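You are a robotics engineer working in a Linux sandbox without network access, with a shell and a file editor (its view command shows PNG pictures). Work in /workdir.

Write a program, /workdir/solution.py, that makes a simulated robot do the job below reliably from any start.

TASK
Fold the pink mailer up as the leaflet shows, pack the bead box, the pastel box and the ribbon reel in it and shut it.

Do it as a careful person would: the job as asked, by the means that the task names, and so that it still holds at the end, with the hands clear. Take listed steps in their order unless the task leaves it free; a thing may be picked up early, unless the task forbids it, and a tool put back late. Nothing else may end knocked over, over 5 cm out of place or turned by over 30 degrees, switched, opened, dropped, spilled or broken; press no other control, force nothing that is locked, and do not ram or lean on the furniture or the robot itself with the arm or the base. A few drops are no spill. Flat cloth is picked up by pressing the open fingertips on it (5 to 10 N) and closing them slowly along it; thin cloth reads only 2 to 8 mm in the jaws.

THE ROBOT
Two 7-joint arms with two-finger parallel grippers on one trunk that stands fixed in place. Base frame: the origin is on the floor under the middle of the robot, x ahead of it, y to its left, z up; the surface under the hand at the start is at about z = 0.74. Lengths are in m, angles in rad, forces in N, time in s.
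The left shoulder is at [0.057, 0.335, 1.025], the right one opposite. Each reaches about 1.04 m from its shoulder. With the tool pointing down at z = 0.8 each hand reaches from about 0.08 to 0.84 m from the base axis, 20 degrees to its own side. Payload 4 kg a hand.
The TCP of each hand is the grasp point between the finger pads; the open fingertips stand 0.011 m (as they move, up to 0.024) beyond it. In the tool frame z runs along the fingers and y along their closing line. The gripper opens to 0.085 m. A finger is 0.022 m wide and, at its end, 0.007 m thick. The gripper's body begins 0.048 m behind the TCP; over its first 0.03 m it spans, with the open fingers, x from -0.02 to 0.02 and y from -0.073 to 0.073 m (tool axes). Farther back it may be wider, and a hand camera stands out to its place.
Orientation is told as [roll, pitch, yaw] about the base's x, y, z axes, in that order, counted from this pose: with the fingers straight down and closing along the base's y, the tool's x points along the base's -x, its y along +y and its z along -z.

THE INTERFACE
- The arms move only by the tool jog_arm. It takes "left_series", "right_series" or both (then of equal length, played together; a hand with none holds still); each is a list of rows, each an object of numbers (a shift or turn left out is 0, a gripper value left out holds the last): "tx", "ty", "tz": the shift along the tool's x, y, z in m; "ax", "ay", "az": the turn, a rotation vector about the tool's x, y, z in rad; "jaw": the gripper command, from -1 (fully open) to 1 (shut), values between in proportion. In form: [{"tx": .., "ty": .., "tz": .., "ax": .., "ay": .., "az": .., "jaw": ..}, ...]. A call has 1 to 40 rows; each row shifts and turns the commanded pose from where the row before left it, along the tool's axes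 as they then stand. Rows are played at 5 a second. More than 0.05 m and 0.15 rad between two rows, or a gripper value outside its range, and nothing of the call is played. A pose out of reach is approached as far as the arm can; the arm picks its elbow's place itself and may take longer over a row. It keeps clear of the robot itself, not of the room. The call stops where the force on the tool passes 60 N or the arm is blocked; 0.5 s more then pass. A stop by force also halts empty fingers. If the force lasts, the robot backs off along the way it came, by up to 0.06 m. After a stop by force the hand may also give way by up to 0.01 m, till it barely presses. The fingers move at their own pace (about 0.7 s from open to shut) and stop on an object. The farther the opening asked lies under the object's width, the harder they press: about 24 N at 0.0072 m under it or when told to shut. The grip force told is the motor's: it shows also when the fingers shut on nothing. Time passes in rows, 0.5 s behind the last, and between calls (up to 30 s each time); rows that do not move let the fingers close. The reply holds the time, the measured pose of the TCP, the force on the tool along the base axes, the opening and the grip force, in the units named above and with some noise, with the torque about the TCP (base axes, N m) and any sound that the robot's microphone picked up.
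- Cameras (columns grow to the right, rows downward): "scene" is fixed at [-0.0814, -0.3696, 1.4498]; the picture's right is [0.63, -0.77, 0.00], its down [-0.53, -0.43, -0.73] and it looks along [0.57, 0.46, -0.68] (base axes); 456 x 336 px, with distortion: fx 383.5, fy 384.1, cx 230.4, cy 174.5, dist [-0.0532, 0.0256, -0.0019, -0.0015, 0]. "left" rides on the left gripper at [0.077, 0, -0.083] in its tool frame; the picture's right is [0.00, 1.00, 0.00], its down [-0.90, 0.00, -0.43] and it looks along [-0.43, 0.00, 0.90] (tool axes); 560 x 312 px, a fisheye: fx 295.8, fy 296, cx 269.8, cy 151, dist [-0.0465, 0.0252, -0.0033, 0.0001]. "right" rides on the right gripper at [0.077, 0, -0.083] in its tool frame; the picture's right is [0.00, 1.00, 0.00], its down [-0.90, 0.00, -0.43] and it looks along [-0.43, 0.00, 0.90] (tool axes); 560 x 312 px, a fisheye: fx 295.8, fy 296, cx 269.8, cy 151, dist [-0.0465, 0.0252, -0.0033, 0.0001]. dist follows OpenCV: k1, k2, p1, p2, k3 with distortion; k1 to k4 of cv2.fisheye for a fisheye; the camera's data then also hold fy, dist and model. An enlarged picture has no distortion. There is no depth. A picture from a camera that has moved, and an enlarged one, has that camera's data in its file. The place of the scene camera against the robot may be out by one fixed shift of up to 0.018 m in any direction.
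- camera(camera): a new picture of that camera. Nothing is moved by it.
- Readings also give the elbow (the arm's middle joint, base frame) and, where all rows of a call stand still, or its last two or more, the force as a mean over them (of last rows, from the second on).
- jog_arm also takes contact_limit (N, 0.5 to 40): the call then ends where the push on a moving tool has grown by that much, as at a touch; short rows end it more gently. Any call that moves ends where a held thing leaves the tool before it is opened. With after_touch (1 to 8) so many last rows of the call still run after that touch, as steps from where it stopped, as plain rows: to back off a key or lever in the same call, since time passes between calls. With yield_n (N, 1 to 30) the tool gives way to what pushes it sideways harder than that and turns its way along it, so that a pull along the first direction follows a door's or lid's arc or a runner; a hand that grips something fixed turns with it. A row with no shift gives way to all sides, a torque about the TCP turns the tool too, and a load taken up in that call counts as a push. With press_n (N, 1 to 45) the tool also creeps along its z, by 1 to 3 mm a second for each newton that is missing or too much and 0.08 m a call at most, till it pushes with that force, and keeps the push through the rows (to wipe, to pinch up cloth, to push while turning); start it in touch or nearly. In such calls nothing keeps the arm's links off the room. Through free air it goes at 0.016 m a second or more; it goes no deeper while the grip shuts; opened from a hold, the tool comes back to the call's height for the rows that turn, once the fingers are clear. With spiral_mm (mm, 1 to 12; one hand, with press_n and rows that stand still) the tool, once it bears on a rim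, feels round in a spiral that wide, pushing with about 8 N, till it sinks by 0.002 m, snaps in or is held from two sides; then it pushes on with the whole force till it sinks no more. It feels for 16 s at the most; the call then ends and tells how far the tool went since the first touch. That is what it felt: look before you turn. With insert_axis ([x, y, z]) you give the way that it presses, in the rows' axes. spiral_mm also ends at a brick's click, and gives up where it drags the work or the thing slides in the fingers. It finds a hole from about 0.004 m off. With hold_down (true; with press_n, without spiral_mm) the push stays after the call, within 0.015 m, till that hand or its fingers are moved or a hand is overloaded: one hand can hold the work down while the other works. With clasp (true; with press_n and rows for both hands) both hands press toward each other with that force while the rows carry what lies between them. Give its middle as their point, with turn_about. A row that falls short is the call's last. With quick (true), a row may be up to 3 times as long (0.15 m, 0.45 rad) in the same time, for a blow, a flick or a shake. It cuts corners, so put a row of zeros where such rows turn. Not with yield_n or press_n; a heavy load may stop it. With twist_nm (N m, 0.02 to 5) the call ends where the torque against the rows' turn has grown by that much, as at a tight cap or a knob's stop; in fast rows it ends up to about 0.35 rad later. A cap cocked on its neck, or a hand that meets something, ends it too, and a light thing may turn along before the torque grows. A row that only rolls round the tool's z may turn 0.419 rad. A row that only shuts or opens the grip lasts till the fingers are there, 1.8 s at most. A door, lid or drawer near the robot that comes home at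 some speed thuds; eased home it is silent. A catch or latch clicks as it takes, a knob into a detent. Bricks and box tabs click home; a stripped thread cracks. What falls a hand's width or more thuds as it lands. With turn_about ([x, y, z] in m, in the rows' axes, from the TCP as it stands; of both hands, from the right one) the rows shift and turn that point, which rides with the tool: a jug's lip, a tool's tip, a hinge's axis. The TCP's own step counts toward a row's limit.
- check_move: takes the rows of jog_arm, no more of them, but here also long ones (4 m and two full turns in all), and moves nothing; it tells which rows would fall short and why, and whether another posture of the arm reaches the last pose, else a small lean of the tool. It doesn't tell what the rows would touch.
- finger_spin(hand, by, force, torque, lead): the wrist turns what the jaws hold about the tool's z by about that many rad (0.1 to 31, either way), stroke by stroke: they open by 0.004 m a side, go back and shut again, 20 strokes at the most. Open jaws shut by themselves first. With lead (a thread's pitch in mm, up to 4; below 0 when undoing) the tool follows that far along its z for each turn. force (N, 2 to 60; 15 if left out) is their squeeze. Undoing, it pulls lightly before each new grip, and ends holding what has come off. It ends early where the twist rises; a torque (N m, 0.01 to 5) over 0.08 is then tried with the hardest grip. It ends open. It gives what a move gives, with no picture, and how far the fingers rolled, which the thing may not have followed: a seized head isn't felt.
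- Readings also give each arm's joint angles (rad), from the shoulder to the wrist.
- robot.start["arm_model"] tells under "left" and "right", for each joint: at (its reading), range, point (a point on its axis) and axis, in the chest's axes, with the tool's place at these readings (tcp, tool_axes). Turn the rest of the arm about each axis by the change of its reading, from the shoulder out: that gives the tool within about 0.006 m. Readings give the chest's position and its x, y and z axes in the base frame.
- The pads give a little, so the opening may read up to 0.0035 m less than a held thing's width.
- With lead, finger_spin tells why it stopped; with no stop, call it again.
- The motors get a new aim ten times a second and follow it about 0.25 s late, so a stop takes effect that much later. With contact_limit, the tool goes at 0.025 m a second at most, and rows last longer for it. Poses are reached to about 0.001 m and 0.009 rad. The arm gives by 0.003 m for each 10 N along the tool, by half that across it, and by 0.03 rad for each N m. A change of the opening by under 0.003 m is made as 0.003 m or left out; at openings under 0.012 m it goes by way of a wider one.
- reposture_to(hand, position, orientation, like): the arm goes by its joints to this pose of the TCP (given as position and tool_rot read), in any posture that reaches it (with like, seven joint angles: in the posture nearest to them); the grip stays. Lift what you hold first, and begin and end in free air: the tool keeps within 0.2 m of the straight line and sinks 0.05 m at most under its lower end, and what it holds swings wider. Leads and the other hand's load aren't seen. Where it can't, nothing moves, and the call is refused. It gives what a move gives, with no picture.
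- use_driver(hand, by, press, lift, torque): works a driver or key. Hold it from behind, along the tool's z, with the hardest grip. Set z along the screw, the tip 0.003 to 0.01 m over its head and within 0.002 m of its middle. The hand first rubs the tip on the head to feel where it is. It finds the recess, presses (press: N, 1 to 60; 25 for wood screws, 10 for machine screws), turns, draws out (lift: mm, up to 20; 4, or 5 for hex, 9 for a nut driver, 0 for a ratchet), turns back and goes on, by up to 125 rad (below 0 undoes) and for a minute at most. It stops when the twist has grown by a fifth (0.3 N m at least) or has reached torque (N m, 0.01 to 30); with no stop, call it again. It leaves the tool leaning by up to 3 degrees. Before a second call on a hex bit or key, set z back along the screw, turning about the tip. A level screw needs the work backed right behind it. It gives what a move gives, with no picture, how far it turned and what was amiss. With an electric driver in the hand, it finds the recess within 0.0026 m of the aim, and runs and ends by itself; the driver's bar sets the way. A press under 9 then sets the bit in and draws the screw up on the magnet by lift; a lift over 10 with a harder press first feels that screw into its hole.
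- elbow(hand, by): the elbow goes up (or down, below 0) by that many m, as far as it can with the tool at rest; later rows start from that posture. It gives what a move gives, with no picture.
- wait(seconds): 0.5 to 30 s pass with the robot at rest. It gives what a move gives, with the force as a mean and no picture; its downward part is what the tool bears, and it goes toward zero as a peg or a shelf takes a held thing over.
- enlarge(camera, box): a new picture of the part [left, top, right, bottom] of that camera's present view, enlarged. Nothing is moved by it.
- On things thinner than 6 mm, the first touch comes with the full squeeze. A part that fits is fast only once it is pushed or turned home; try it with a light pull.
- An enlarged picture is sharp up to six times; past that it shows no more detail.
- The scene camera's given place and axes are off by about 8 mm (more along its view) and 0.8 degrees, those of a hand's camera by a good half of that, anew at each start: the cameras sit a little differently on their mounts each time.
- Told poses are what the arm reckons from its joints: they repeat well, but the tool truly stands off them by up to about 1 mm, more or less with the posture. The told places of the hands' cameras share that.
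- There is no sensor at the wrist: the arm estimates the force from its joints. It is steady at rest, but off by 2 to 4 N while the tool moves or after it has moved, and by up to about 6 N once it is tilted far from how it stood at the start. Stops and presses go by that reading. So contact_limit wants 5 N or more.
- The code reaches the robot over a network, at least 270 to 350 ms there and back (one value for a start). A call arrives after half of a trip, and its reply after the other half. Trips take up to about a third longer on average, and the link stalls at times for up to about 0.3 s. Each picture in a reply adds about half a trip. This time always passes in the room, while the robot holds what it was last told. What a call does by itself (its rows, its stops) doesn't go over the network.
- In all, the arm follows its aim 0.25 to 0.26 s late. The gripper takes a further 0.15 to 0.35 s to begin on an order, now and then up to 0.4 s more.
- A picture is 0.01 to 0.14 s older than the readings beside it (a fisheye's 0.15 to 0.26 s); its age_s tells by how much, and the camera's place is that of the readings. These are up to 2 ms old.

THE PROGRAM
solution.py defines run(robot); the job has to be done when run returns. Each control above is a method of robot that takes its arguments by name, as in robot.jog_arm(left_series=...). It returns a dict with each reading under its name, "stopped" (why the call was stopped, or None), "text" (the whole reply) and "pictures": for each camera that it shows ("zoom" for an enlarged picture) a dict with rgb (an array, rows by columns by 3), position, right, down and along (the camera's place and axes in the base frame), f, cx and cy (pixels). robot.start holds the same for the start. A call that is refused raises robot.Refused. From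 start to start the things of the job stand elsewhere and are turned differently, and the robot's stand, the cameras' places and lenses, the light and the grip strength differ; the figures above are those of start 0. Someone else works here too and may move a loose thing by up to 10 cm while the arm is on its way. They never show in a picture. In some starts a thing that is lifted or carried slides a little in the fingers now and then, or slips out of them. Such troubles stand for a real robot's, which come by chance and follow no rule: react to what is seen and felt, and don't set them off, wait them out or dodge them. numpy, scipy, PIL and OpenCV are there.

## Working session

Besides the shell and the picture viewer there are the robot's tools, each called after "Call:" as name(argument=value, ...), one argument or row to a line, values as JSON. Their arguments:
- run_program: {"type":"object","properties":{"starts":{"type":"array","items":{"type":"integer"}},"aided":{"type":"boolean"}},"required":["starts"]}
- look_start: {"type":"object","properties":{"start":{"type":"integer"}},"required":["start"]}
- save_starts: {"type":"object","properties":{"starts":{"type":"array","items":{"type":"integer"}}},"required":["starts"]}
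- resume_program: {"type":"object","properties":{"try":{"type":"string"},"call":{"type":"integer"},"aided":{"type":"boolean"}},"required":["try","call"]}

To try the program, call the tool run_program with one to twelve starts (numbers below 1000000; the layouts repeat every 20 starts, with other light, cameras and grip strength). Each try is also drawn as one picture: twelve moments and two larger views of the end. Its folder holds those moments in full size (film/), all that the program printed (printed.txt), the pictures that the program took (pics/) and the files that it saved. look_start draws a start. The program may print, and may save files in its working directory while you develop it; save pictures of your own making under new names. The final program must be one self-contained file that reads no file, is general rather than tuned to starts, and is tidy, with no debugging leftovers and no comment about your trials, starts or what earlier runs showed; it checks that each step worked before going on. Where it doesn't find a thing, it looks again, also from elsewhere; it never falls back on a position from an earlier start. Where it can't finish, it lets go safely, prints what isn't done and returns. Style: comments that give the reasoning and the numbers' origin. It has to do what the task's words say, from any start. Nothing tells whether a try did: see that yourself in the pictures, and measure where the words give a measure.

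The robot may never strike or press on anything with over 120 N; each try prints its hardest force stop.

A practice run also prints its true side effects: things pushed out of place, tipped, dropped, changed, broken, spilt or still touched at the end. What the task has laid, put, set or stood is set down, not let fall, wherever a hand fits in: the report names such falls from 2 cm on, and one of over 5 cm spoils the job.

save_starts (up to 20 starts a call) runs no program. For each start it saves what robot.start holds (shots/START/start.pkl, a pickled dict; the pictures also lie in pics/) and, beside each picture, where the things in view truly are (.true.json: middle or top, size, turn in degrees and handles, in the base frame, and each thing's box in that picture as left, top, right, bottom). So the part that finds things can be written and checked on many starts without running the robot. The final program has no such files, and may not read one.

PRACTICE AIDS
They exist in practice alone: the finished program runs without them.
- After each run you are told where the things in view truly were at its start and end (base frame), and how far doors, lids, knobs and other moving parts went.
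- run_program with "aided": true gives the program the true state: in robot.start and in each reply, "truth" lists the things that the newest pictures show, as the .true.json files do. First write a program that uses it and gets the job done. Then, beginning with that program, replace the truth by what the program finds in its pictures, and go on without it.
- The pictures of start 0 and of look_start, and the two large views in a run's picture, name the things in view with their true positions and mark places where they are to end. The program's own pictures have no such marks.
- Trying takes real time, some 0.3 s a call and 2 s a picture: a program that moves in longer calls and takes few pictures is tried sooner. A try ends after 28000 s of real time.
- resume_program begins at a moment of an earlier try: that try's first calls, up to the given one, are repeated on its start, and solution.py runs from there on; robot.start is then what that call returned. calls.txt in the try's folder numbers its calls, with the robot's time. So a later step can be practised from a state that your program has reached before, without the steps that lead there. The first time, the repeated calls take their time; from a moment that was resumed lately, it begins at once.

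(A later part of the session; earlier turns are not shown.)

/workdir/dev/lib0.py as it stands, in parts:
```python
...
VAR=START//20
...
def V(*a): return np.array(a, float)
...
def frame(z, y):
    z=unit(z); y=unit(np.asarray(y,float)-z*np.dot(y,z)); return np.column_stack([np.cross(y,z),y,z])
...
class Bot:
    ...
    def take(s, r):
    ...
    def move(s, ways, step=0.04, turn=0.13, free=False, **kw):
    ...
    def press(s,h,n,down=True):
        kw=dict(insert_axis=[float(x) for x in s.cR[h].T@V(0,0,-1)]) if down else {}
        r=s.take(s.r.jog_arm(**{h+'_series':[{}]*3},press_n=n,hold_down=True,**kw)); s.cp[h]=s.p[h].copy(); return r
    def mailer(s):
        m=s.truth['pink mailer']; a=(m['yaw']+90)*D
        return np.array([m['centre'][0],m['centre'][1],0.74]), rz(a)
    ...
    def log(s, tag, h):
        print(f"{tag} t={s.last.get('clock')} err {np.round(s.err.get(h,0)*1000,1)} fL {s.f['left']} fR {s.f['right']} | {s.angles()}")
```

```bash
cd /workdir; echo ------; cat dev/lib0.py; echo ------; cat dev/e5.py; ls runs | tail -30
```

```text
------
import numpy as np, cv2, pickle, os, time
START=int(os.getcwd().split('start')[-1].split('_')[0]) if 'start' in os.getcwd() else 0
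VAR=START//20
from scipy.spatial.transform import Rotation as Rot
np.set_printoptions(precision=4, suppress=True, linewidth=160)
R0 = np.diag([-1.0, 1.0, -1.0])
D = np.pi/180
def V(*a): return np.array(a, float)
def unit(v): v=np.asarray(v,float); return v/np.linalg.norm(v)
def rot(axis, ang): return Rot.from_rotvec(unit(axis)*ang).as_matrix()
def rz(a): return rot([0,0,1],a)
def frame(z, y):
    z=unit(z); y=unit(np.asarray(y,float)-z*np.dot(y,z)); return np.column_stack([np.cross(y,z),y,z])
def tiplen(gap):
    # fingertip beyond TCP
    return 0.0236-0.0126*(gap/0.085)**2.6
def jaw_of(gap): return float(np.clip(1-2*gap/0.085,-1,1))
class Bot:
    def __init__(s, robot):
        s.r=robot; s.truth={}; s.jaw={}
        s.take(robot.start); s.cp=dict(s.p); s.cR=dict(s.R); s.err={}
        for h in ('left','right'): s.jaw[h]=jaw_of(s.gap[h]) if s.gap[h]>0.002 else 1.0
    def take(s, r):
        s.last=r
        if 'left_position' in r:
            s.p={h:np.array(r[h+'_position']) for h in ('left','right')}
            s.R={h:Rot.from_euler('xyz',r[h+'_tool_rot']).as_matrix()@R0 for h in ('left','right')}
            s.f={h:np.array(r[h+'_force']) for h in ('left','right')}
            s.gap={h:r[h+'_finger_gap'] for h in ('left','right')}
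            s.q={h:np.array(r[h+'_joint angles']) for h in ('left','right')}
        s.seen=set()
        for t in r.get('truth') or []:
            s.truth[t['name']]=t; s.seen.add(t['name'])
        return r
    def rows(s, h, way, n):
        p,R=s.cp[h],s.cR[h]; out=[]
        for (p1,R1,j),k in zip(way,n):
            w=Rot.from_matrix(R.T@R1).as_rotvec(); d=(p1-p)/k
            for i in range(k):
                t=R.T@d
                row=dict(tx=t[0],ty=t[1],tz=t[2],ax=w[0]/k,ay=w[1]/k,az=w[2]/k)
                if j is not None: row['jaw']=j
                out.append({a:float(b) for a,b in row.items()})
                R=R@Rot.from_rotvec(w/k).as_matrix()
            p=p1
        return out
    def move(s, ways, step=0.04, turn=0.13, free=False, **kw):
        ways={h:[(np.asarray(w[0],float),w[1],w[2] if len(w)>2 else None) for w in way] for h,way in ways.items()}
        m=max(len(w) for w in ways.values()); n=[1]*m
        for h,way in ways.items():
            way+= [way[-1]]*(m-len(way))
            p,R=s.cp[h],s.cR[h]
            for i,(p1,R1,j) in enumerate(way):
                n[i]=max(n[i],int(np.ceil(np.linalg.norm(p1-p)/step)),int(np.ceil(Rot.from_matrix(R.T@R1).magnitude()/turn))); p,R=p1,R1
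        rows={h:s.rows(h,way,n) for h,way in ways.items()}
        for i in range(0,sum(n),40):
            r=s.take(s.r.jog_arm(**{h+'_series':x[i:i+40] for h,x in rows.items()},**kw))
            if r['stopped']:
                if 'as was asked' not in r['stopped']: print('  stopped:',r['stopped'][:170])
                break
        s.err={h:s.p[h]-way[-1][0] for h,way in ways.items()}
        for h,way in ways.items():
            s.cp[h],s.cR[h]=way[-1][0],way[-1][1]
            k=1 if r['stopped'] or 'press_n' in kw else 0.4 if free else 0
            s.cp[h]=s.cp[h]+k*(s.p[h]-s.cp[h]); s.cR[h]=Rot.from_rotvec(k*Rot.from_matrix(s.R[h]@s.cR[h].T).as_rotvec()).as_matrix()@s.cR[h]
        return r
    def press(s,h,n,down=True):
        kw=dict(insert_axis=[float(x) for x in s.cR[h].T@V(0,0,-1)]) if down else {}
        r=s.take(s.r.jog_arm(**{h+'_series':[{}]*3},press_n=n,hold_down=True,**kw)); s.cp[h]=s.p[h].copy(); return r
    def mailer(s):
        m=s.truth['pink mailer']; a=(m['yaw']+90)*D
        return np.array([m['centre'][0],m['centre'][1],0.74]), rz(a)
    def angles(s):
        m=s.truth['pink mailer']
        ab=lambda n:''.join(w[0] for w in n[12:].split()).upper() if n!='pink mailer lid' else 'LID'
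        return f"M {m['centre'][0]*1000:.0f},{m['centre'][1]*1000:.0f},{m['centre'][2]*1000-741:.0f} y{m['yaw']+90:.0f} t{m['tilt']} | "+' '.join(f"{ab(n)}{t['now']:.1f}" for n,t in sorted(s.truth.items()) if 'now' in t and n in s.seen and 'mailer' in n and abs(t['now'])>0.4)
    def log(s, tag, h):
        print(f"{tag} t={s.last.get('clock')} err {np.round(s.err.get(h,0)*1000,1)} fL {s.f['left']} fR {s.f['right']} | {s.angles()}")
------
def run(robot):
    b=Bot(robot)
    c,M=b.mailer()
    W=lambda x,y,z: c+M@V(x,y,z)/1000
    Z=V(0,0,1)
    if VAR==0: Rr=M@frame(V(-0.5,0.45,-0.8),V(0,1,0)); E=V(-122,30,0); d=V(1,0,0); H=(10,20); L=63.2; name='front wall'
    else: Rr=M@frame(V(0,0.7,-0.8),V(0,1,0)); E=V(0,222.5,0); d=V(0,-1,0); H=(0,10); L=129.2; name='left outer wall'
    tr=lambda p:(p-Rr[:,2]*0.0236,Rr,1)
    def hold(x,y,n=20):
        b.move({'right':[tr(W(x,y,-10))]},step=0.003,contact_limit=6);b.press('right',n)
    s=np.cross(Z,d)
    def tl(x,z,tilt=0,roll=0,yaw=0,u=0):
        F=frame(d*np.sin(tilt*D)-Z*np.cos(tilt*D),-d)
        R=M@rz(yaw*D)@rot(d,roll*D)@F
        lead=V(u/1000*(F[:,0]@s),-0.007,0.0236)
        return (W(*(E+d*x+s*u+Z*z))-R@lead,R,1)
    b.move({'right':[tr(W(*H,60)),tr(W(*H,14))],'left':[tl(-6,60,yaw=10,u=-10),tl(-6,8,yaw=10,u=-10)]},free=True)
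    hold(*H)
    b.take(robot.camera(camera='right'))
    b.move({'left':[tl(-6,-10,yaw=10,u=-10)]},step=0.003,contact_limit=6)
    z0=(b.p['left'][2]-0.0236)*1000-740; print(z0)
    b.move({'left':[tl(3.5,z0,yaw=10,u=-10)]},step=0.003); b.log('a','left')
    b.move({'left':[tl(4,z0+6,yaw=10,roll=-15,u=-10)]},step=0.003,turn=0.08); b.log('roll','left')
    b.move({'left':[tl(4,z0+6,yaw=0,roll=-15,u=-10)]},step=0.003,turn=0.08); b.log('flat','left')
    b.move({'left':[tl(5,z0+3,yaw=-8,roll=-15,tilt=10,u=10)]},step=0.003,turn=0.08); b.log('yaw','left')
    b.move({'left':[tl(9,z0+7,yaw=-8,roll=-5,tilt=28,u=10)]},step=0.003,turn=0.08); b.log('tilt','left')
    b.move({'left':[tl(14,z0+10,tilt=35)]},step=0.003,turn=0.08); b.log('tilt','left')
    if b.truth['pink mailer '+name]['now']<4: return
    def push(a,r=45,tilt=35):
        a=a*D; return tl(L-r*np.cos(a)-1.5*np.sin(a),1.5+r*np.sin(a)-1.5*np.cos(a),tilt=tilt)
    b.move({'left':[push(20)]},step=0.008); b.log('in','left')
    b.move({'left':[push(45)]},step=0.008); b.log('in','left')
    b.move({'left':[tl(L-75,10,tilt=35)]},step=0.015); b.log('rel','left')
    b.move({'left':[push(30),push(60),push(75),push(90)]},step=0.02); b.log('in','left')
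    b.move({'left':[tl(L-55,20,tilt=35)]},step=0.02); b.log('rel','left')
    for a in (120,135):
        b.move({'left':[push(90)]+[push(x) for x in range(105,a+1,15)]},step=0.02); b.log(f'in {a}','left')
        b.move({'left':[push(x) for x in range(a-15,89,-15)]+[tl(L-40,40,tilt=35)]},step=0.02); b.log('rel','left')
    b.take(robot.wait(seconds=4)); b.log('wait','left')
002_start19
003_start11
004_start11
005_start11
006_start11
007_start11
008_start11
009_start11
009_start4
010_start11
010_start31
010_start51
010_start71
011_start11
011_start31
012_start11
012_start31
013_start11
013_start21
013_start51
013_start71
014_start11
014_start31
```

View /workdir/start0/pics/000_scene.png

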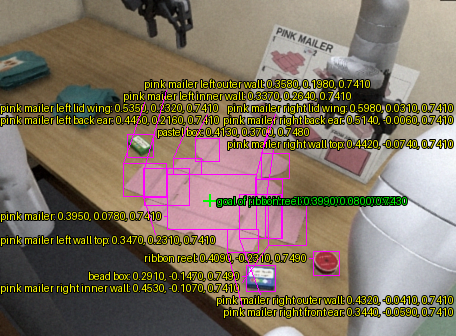

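```bash
cd /workdir; cat dev/e4.py; cat runs/013_start11/printed.txt; cat runs/013_start51/printed.txt;  cat runs/013_start71/printed.txt; cat dev/cam.py
```

```text
def run(robot):
    b=Bot(robot)
    c,M=b.mailer()
    W=lambda x,y,z: c+M@V(x,y,z)/1000
    gap,tilt,itf=[(0,0,5),(0,0,0)][VAR]
    print(gap,tilt,itf)
    j=jaw_of(gap)
    Rr=M@frame(V(0.35,np.sin(40*D),-np.cos(35*D))*V(-1,1,1),V(0,1,0))
    Rl=M@frame(V(np.sin(tilt*D),0,-np.cos(tilt*D)),V(1,0,0))
    tr=lambda p:(p-Rr[:,2]*0.0236,Rr,1)
    lead=V(0,0.007,0.0236) if gap==0 else V(0,-gap/2,tiplen(gap))
    tl=lambda x,z:(W(x,30,z)-Rl@lead,Rl,j)
    r=b.move({'right':[tr(W(-25,20,60)),tr(W(-25,20,14))],'left':[tl(-127,60),tl(-127,8)]},free=True); print(b.err,b.gap)
    r=b.move({'right':[tr(W(-25,20,-10))]},step=0.003,contact_limit=6)
    b.press('right',20); b.log('hold','right')
    b.take(robot.camera(camera='right'))
    r=b.move({'left':[tl(-127,-10)]},step=0.003,contact_limit=6)
    z0=(b.p['left']+Rl@lead)[2]*1000-740; print('z0',z0,b.f['left'])
    if VAR==0:
        b.move({'left':[tl(-122+itf,z0-0.3)]},step=0.003); b.log('a','left')
        for a,k in ((3,5.5),(6,6.5),(10,7),(20,7),(35,6),(50,5)):
            L=63.2-k
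            r=b.move({'left':[tl(-58.8-L*np.cos(a*D),z0+L*np.sin(a*D))]},step=0.003); b.log(f'arc {a}','left')
    else:
        ax=[float(x) for x in Rl.T@M[:,0]]
        b.move({'left':[tl(-122,z0-0.3)]},step=0.003); b.log('a','left')
        for dz in (0,3,4,6,10,10):
            b.move({'left':[(b.cp['left']+V(0,0,dz/3000*(i+1)),Rl,j) for i in range(3)]},press_n=8,insert_axis=ax); b.log(f'up {dz}','left'); print(M.T@(b.p['left']+Rl@lead-c)*1000)
            if b.truth['pink mailer front wall']['now']>35: break
    if b.truth['pink mailer front wall']['now']<15: return
    b.move({'left':[tl(-130,8)]},step=0.02); b.log('rel','left')
    b.move({'right':[tr(W(-25,20,20)),tr(W(45,-20,20)),tr(W(45,-20,7))]})
    b.move({'right':[tr(W(45,-20,-10))]},step=0.003,contact_limit=6);b.press('right',20)
    if gap: return
    def push(a,r=45):
        a=a*D; return tl(-58.8-r*np.cos(a)-1.5*np.sin(a),1.5+r*np.sin(a)-1.5*np.cos(a))
    b.move({'left':[tl(-110,8),push(60),push(90)]},step=0.015); b.log('in','left')
    b.move({'left':[tl(-115,20)]},step=0.02); b.log('rel','left')
    for a in (120,150,165):
        b.move({'left':[push(90)]+[push(x) for x in range(105,a+1,15)]},step=0.02); b.log(f'in {a}','left')
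        b.move({'left':[push(x) for x in range(a-15,89,-15)]+[tl(-100,40)]},step=0.02); b.log('rel','left')
    b.take(robot.wait(seconds=4)); b.log('wait','left')
0.10000000000013642
a t=10.8 err [-3.5  0.6  0.3] fL [-6.7  0.9  3.4] fR [-1.3 -4.1 18.3] | M 407,41,0 y8 t0 | 
roll t=12.6 err [-0.7  0.4 -0.1] fL [-0.5  0.5  1.4] fR [-0.7 -2.9 19.5] | M 408,42,0 y8 t0 | 
flat t=14.0 err [0.1 0.2 0.2] fL [0.2 0.1 2.1] fR [-0.9 -2.9 19.5] | M 408,42,0 y8 t0 | 
yaw t=17.3 err [-1.4 -5.   4.1] fL [-5.1 -8.3  9.4] fR [ 0.3 -2.3 18.9] | M 409,42,0 y7 t0 | 
tilt t=18.3 err [ 1.3 -3.2  2.2] fL [-6.8 -6.1 10.9] fR [ 0.3 -2.5 19.2] | M 409,42,0 y7 t0 | 
in t=20.6 err [ 3.9  1.6 -1.8] fL [0.5 1.2 3.6] fR [ 0.2 -2.3 19. ] | M 409,42,0 y7 t0 | 
in t=22.4 err [ 9.1  1.1 -6.9] fL [-0.7  0.3  2.2] fR [ 0.4 -2.6 19. ] | M 409,42,0 y7 t0 | 
0.20000000000004547
up 0 t=11.6 err [0.2 0.3 0. ] fL [-2.   5.9 -0.4] fR [-3.9 -3.4 19.5] | M 406,41,0 y8 t0 | 
[  0.3008 222.844    0.186 ]
up 6 t=13.2 err [-0.1  0.1 -0.6] fL [ 0.7  3.9 -1.3] fR [-3.8 -3.3 19.5] | M 406,41,0 y8 t0 | LIW0.9 LOW1.4 LWT1.0
[  0.2158 222.9098   5.6   ]
up 10 t=14.8 err [ 0.5 -1.3  0.7] fL [-1.7  2.2  0.6] fR [-3.7 -3.2 19.1] | M 406,41,0 y8 t0 | LIW4.1 LOW2.9 LWT4.3
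[  0.53   221.5528  16.3   ]
up 10 t=16.4 err [ 0.2 -2.7  0.2] fL [-1.5  4.6 -1.3] fR [-3.8 -3.2 19.5] | M 406,41,0 y8 t0 | LIW7.9 LOW3.8 LWT8.2
[  0.3383 218.8513  26.5   ]
up 10 t=18.0 err [ 0.2 -2.3 -0.3] fL [ 0.4  3.9 -1. ] fR [-3.8 -3.2 19.5] | M 406,41,0 y8 t0 | LIW8.4 LOW7.6 LWT8.9
[  0.2092 216.4986  36.214 ]
up 10 t=19.6 err [ 1.  -4.5  0.4] fL [ 0.   0.5 -0.2] fR [-3.8 -3.3 20. ] | M 406,41,0 y8 t0 | 
[  0.6203 211.856   46.6282]
up 10 t=21.2 err [ 1.2 -9.1 -0.5] fL [0.2 1.2 0.9] fR [-3.8 -2.8 19.5] | M 406,41,0 y8 t0 | 
[  0.5422 202.6776  56.1282]
rel t=23.0 err [-0.2  0.2  0.1] fL [-1.5 -0.1  0.4] fR [-3.7 -3.4 19.6] | M 406,41,0 y8 t0 | 
0.40000000000009095
up 0 t=11.1 err [ 0.1 -1.  -0.1] fL [ 1.7  6.9 -0.2] fR [ 0.2 -4.2 20.3] | M 406,41,1 y8 t0 | 
[-84.9956 143.2332   0.2312]
up 6 t=12.8 err [ 0.  -0.2 -0.6] fL [ 2.3  6.2 -1.7] fR [ 0.3 -4.1 20.2] | M 406,41,1 y8 t0 | LFE5.7
[-85.0098 143.0116   5.638 ]
up 10 t=14.4 err [ 0.2 -1.7 -0.1] fL [ 0.5  3.7 -1.3] fR [ 0.3 -4.2 20.2] | M 406,41,1 y8 t0 | LFE16.4
[-85.1229 141.2528  15.5516]
up 10 t=16.0 err [ 0.4 -4.   0.1] fL [-0.3  2.7 -0.2] fR [ 0.2 -4.  20.2] | M 406,41,1 y8 t0 | LFE27.4
[-85.2766 137.1651  25.6722]
up 10 t=17.6 err [ 0.9 -5.7  0.9] fL [ 0.9 -0.7 -0.4] fR [ 0.2 -3.9 20.1] | M 406,41,1 y8 t0 | LFE9.6
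[-85.1314 131.3009  36.6   ]
up 10 t=19.2 err [  1.9 -10.8  -0.3] fL [-1.  -0.5 -1. ] fR [ 0.3 -4.1 20. ] | M 406,41,1 y8 t0 | LFE9.6
[-84.7058 120.3416  46.3002]
up 10 t=20.8 err [  1.4 -11.   -0.4] fL [ 0.6 -1.1  0.3] fR [ 0.3 -4.  20. ] | M 406,41,1 y8 t0 | LFE9.6
[-84.8975 109.2538  55.9   ]
rel t=22.0 err [-0.2 -0.3  0.5] fL [ 1.9 -1.8 -2.9] fR [ 0.3 -4.2 20.2] | M 406,41,1 y8 t0 | LFE9.6
import numpy as np, cv2
def project(pic, P):
    P=np.asarray(P,float); sh=P.shape[:-1]; P=P.reshape(-1,3)-pic['position']
    x,y,z=P@pic['right'],P@pic['down'],P@pic['along']
    m=pic.get('model'); d=pic.get('dist')
    if m=='fisheye':
        r=np.hypot(x,y); t=np.arctan2(r,z); td=t*(1+d[0]*t**2+d[1]*t**4+d[2]*t**6+d[3]*t**8); s=td/np.maximum(r,1e-12); u,v=x*s,y*s
    else:
        u,v=x/z,y/z
        if d is not None and m=='radial':
            r2=u*u+v*v; k=1+d[0]*r2+d[1]*r2**2+d[4]*r2**3
            u,v=u*k+2*d[2]*u*v+d[3]*(r2+2*u*u), v*k+d[2]*(r2+2*v*v)+2*d[3]*u*v
    return np.stack([pic['f']*u+pic['cx'],pic.get('fy',pic['f'])*v+pic['cy']],-1).reshape(sh+(2,))
def ortho(pic,o,ex,ey,xr,yr,s):
    X,Y=np.meshgrid(np.arange(xr[0],xr[1],1/s),np.arange(yr[1],yr[0],-1/s))
    uv=project(pic,o+(X[...,None]*ex+Y[...,None]*ey)/1000).astype(np.float32)
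    return cv2.remap(pic['rgb'][:,:,::-1].copy(),uv[...,0],uv[...,1],cv2.INTER_CUBIC)
def grid(im,xr,yr,s,d=20,col=(255,255,0)):
    o=im.copy()
    for x in range(int(np.ceil(xr[0]/d))*d,int(xr[1]),d):
        u=int((x-xr[0])*s); cv2.line(o,(u,0),(u,im.shape[0]),col,1); cv2.putText(im,str(x),(u+1,10),0,0.35,(0,0,255)); cv2.putText(o,str(x),(u+1,10),0,0.35,(0,0,255))
    for y in range(int(np.ceil(yr[0]/d))*d,int(yr[1]),d):
        v=int((yr[1]-y)*s); cv2.line(o,(0,v),(im.shape[1],v),col,1); cv2.putText(im,str(y),(1,v-1),0,0.35,(0,0,255)); cv2.putText(o,str(y),(1,v-1),0,0.35,(0,0,255))
    return cv2.addWeighted(im,0.7,o,0.3,0)
```

```bash
cd /workdir; python3 - <<'E'
import pickle,json,numpy as np
for s in range(20):
    d=pickle.load(open(f'shots/{s}/start.pkl','rb'))
    import glob
    T={}
    for f in glob.glob(f'shots/{s}/**/*.true.json',recursive=True):
        j=json.load(open(f))
        for t in (j if isinstance(j,list) else j.get('things',[])): T[t['name']]=t
    m=T.get('pink mailer')
    g=lambda n: np.round(T[n].get('centre',T[n].get('top')),3)[:2].tolist() if n in T else None
    print(s, g('pink mailer'), round(m['yaw']+90) if m else None, 'bead',g('bead box'),'pastel',g('pastel box'),'reel',g('ribbon reel'), [ (n,g(n)) for n in T if 'mailer' not in n and n not in('bead box','pastel box','ribbon reel') ][:4], np.round(d['chest position'],3))
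d=pickle.load(open('shots/0/start.pkl','rb')); print(d['arm_model'])
E
```

```text
0 [0.395, 0.078] 17 bead [0.291, -0.147] pastel [0.413, 0.37] reel [0.409, -0.231] [] [0.    0.    1.025]
1 [0.341, 0.018] -2 bead [0.488, -0.244] pastel [0.445, 0.274] reel [0.58, -0.181] [] [ 0.    -0.     1.025]
2 [0.412, -0.027] -23 bead [0.516, -0.326] pastel [0.51, 0.293] reel [0.436, -0.28] [('owl wing', [0.538, -0.515])] [0.    0.    1.025]
3 [0.367, -0.047] -1 bead [0.429, -0.339] pastel [0.508, 0.242] reel [0.54, -0.253] [] [ 0.    -0.     1.025]
4 [0.444, -0.015] 23 bead [0.739, -0.185] pastel [0.543, 0.345] reel [0.62, -0.25] [('owl wing', [0.588, -0.465])] [0.    0.    1.025]
5 [0.408, -0.083] -3 bead [0.591, -0.332] pastel [0.553, 0.197] reel [0.49, -0.357] [('owl wing', [0.538, -0.615])] [ 0.    -0.     1.025]
6 [0.312, -0.087] -7 bead [0.577, -0.339] pastel [0.614, 0.185] reel [0.435, -0.324] [('owl wing', [0.488, -0.615])] [ 0.    -0.     1.025]
7 [0.489, 0.045] -10 bead [0.467, -0.297] pastel [0.671, 0.197] reel [0.592, -0.24] [] [ 0.    -0.     1.025]
8 [0.481, -0.072] 30 bead [0.507, -0.364] pastel [0.692, 0.231] reel [0.629, -0.36] [] [0.    0.    1.025]
9 [0.453, 0.08] 117 bead [0.272, -0.222] pastel [0.59, 0.286] reel [0.504, -0.208] [] [ 0.    -0.     1.025]
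10 [0.412, 0.011] -51 bead [0.519, -0.351] pastel [0.454, 0.259] reel [0.342, -0.234] [] [-0.    -0.     1.025]
11 [0.406, 0.041] 8 bead [0.427, -0.313] pastel [0.556, 0.334] reel [0.589, -0.267] [] [-0.    -0.     1.025]
12 [0.457, -0.172] 10 bead [0.599, -0.382] pastel [0.595, 0.198] reel [0.381, -0.402] [] [-0.    -0.     1.025]
13 [0.444, 0.067] 21 bead [0.329, -0.151] pastel [0.459, 0.401] reel [0.422, -0.186] [] [-0.     0.     1.025]
14 [0.405, -0.157] 14 bead [0.663, -0.385] pastel [0.498, 0.228] reel [0.369, -0.419] [('owl wing', [0.538, -0.615])] [-0.     0.     1.025]
15 [0.326, -0.025] -7 bead [0.565, -0.234] pastel [0.485, 0.323] reel [0.354, -0.315] [('owl wing', [0.488, -0.565]), ('owl beak', [0.596, -0.581]), ('eye disc', [0.573, -0.675])] [ 0.    -0.     1.025]
16 [0.429, -0.05] -11 bead [0.489, -0.344] pastel [0.634, 0.151] reel [0.647, -0.283] [] [-0.     0.     1.025]
17 [0.432, 0.08] -32 bead [0.398, -0.196] pastel [0.624, 0.271] reel [0.538, -0.208] [] [-0.    -0.     1.025]
18 [0.485, 0.052] 27 bead [0.585, -0.259] pastel [0.711, 0.324] reel [0.721, -0.139] [] [-0.    -0.     1.025]
19 [0.339, 0.018] -9 bead [0.622, -0.233] pastel [0.629, 0.24] reel [0.487, -0.266] [] [ 0.    -0.     1.025]
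{'left': {'at': [-0.54262, 0.40317, -1.00793, 1.46328, 0.34121, 1.46241, 2.67402], 'range': [[-3.05433, 3.05433], [-2.19911, 2.19911], [-3.05433, 3.05433], [0.03491, 2.53073], [-3.05433, 3.05433], [-2.04204, 2.04204], [-3.05433, 3.05433]], 'point': [[0.06, 0.33, -0.1284], [0.0572, 0.3346, 0.0], [0.1246, 0.3827, 0.1935], [0.1928, 0.4198, 0.3891], [0.3754, 0.3213, 0.3685], [0.4694, 0.2738, 0.3569], [0.4692, 0.2739, 0.1894]], 'axis': [[0.0, 0.0, -1.0], [-0.5163, 0.8564, 0.0], [0.336, 0.2026, 0.9198], [0.3907, 0.8586, -0.3318], [0.8881, -0.4464, -0.1094], [0.4492, 0.8934, 0.0008], [-0.0008, 0.0013, -1.0]], 'slides': [False, False, False, False, False, False, False], 'tcp': [0.4691, 0.2741, 0.0474], 'tool_axes': [[-1.0, -0.0017, 0.0008], [-0.0017, 1.0, 0.0013], [-0.0008, 0.0013, -1.0]]}, 'right': {'at': [-0.1405, 0.57631, -0.81105, 1.40167, 0.41783, 1.33867, 2.45777], 'range': [[-3.05433, 3.05433], [-2.19911, 2.19911], [-3.05433, 3.05433], [0.03491, 2.53073], [-3.05433, 3.05433], [-2.04204, 2.04204], [-3.05433, 3.05433]], 'point': [[0.06, -0.33, -0.1284], [0.0592, -0.3353, 0.0], [0.1719, -0.3577, 0.1764], [0.2821, -0.3689, 0.3553], [0.4362, -0.2358, 0.3102], [0.516, -0.1705, 0.2859], [0.5161, -0.1702, 0.1185]], 'axis': [[0.0, 0.0, 1.0], [0.14, 0.9901, 0.0], [-0.5395, 0.0763, -0.8385], [-0.5054, 0.7671, 0.395], [-0.7546, -0.615, 0.2288], [-0.6317, 0.7752, 0.0001], [-0.001, -0.0009, 1.0]], 'slides': [False, False, False, False, False, False, False], 'tcp': [0.5162, -0.1701, -0.0236], 'tool_axes': [[-1.0, 0.0001, -0.001], [0.0001, 1.0, 0.0009], [0.001, 0.0009, -1.0]]}}
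```

```bash
cd /workdir; cat > dev/e6.py <<'E'
def run(robot):
    b=Bot(robot)
    c,M=b.mailer()
    W=lambda x,y,z: c+M@V(x,y,z)/1000
    Z=V(0,0,1)
    def finger(E,d,x,z,tilt=0):
        F=frame(d*np.sin(tilt*D)-Z*np.cos(tilt*D),-d); R=M@F
        return (W(*(E+d*x+Z*z))-R@V(0,-0.007,0.0236),R,1)
    if VAR==0:
        Rr=M@frame(V(-0.4,0,-0.9),V(0,1,0))
        tr=lambda p,R:(p-R[:,2]*0.011,R,-1)
        b.move({'right':[tr(W(15,0,60),Rr),tr(W(15,0,14),Rr)]},free=True)
        b.take(robot.camera(camera='right'))
        b.move({'right':[tr(W(15,0,-10),Rr)]},step=0.003,contact_limit=6); b.log('touch','right')
        z=b.p['right'][2]
        c=V(0.335,0.04,0.74); M=np.eye(3)
        Rr=M@frame(V(-0.4,0,-0.9),V(0,1,0)); w=tr(W(15,0,3),Rr); w[0][2]=z
        b.move({'right':[w]},step=0.01,press_n=10,insert_axis=[float(x) for x in Rr.T@-Z]); b.log('drag','right')
        b.press('right',30); b.log('hold','right')
        c,M=b.mailer()
        E=V(-122,40,0); d=V(1,0,0); L=63.2; h='left'
        tl=lambda x,z,t=25: finger(E,d,x,z,t)
        b.move({h:[tl(-15,80),tl(-15,-15)]},free=True); b.log('pre',h)
        b.move({h:[tl(6,-12),tl(10,5)]},step=0.006); b.log('in',h)
        r0=45
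    else:
        E,d,L,H=[None,(V(-85,144,0),V(0,-1,0),54,(-85,60)),(V(0,222.5,0),V(0,-1,0),129.2,(0,60)),(V(0,222.5,0),V(0,-1,0),59.4,(0,110))][VAR]
        Rr=M@frame(V(0,0.7,-0.8),V(0,1,0)); h='left'
        tr=lambda p:(p-Rr[:,2]*0.0236,Rr,1)
        tl=lambda x,z,t=0: finger(E,d,x,z,t)
        b.move({'right':[tr(W(*H,60)),tr(W(*H,14))],'left':[tl(-6,60),tl(-6,8)]},free=True)
        b.move({'right':[tr(W(*H,-10))]},step=0.003,contact_limit=6);b.press('right',25)
        b.take(robot.camera(camera='right'))
        b.move({h:[tl(-6,-10)]},step=0.003,contact_limit=6)
        z0=(b.p['left'][2]-0.0236)*1000-740; print(z0)
        k=4
        b.move({h:[tl(k,z0)]},step=0.003); b.log('a',h)
        for a in (10,20,30,40,50):
            if VAR==2: zz=a*1.6; xx=k+zz*zz/2/95
            else: zz=(L-k)*np.sin(a*D); xx=L-(L-k)*np.cos(a*D)
            b.move({h:[tl(xx,z0+zz,a*0.8)]},step=0.004,turn=0.06); b.log(f'arc {a}',h)
        b.move({h:[tl(-15,30,40),tl(-15,7,40)]},step=0.02); b.log('rel',h)
        b.move({h:[tl(20,7,40)]},step=0.01); b.log('under',h)
        r0=40
        if VAR>1: return
    def push(a,r=r0,tilt=35):
        a=a*D; return tl(L-r*np.cos(a)-1.5*np.sin(a),1.5+r*np.sin(a)-1.5*np.cos(a),tilt)
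    for a in (45,60,90,110,130):
        b.move({h:[push(x) for x in range(30,a,20)]+[push(a)]},step=0.02); b.log(f'in {a}',h)
        b.move({h:[push(x) for x in range(a-20,15,-20)]+[push(10)]},step=0.02); b.log('rel',h)
    b.take(robot.wait(seconds=5)); b.log('wait',h)
E
cat dev/lib0.py dev/e6.py > solution.py
```

```text
(no output)
```

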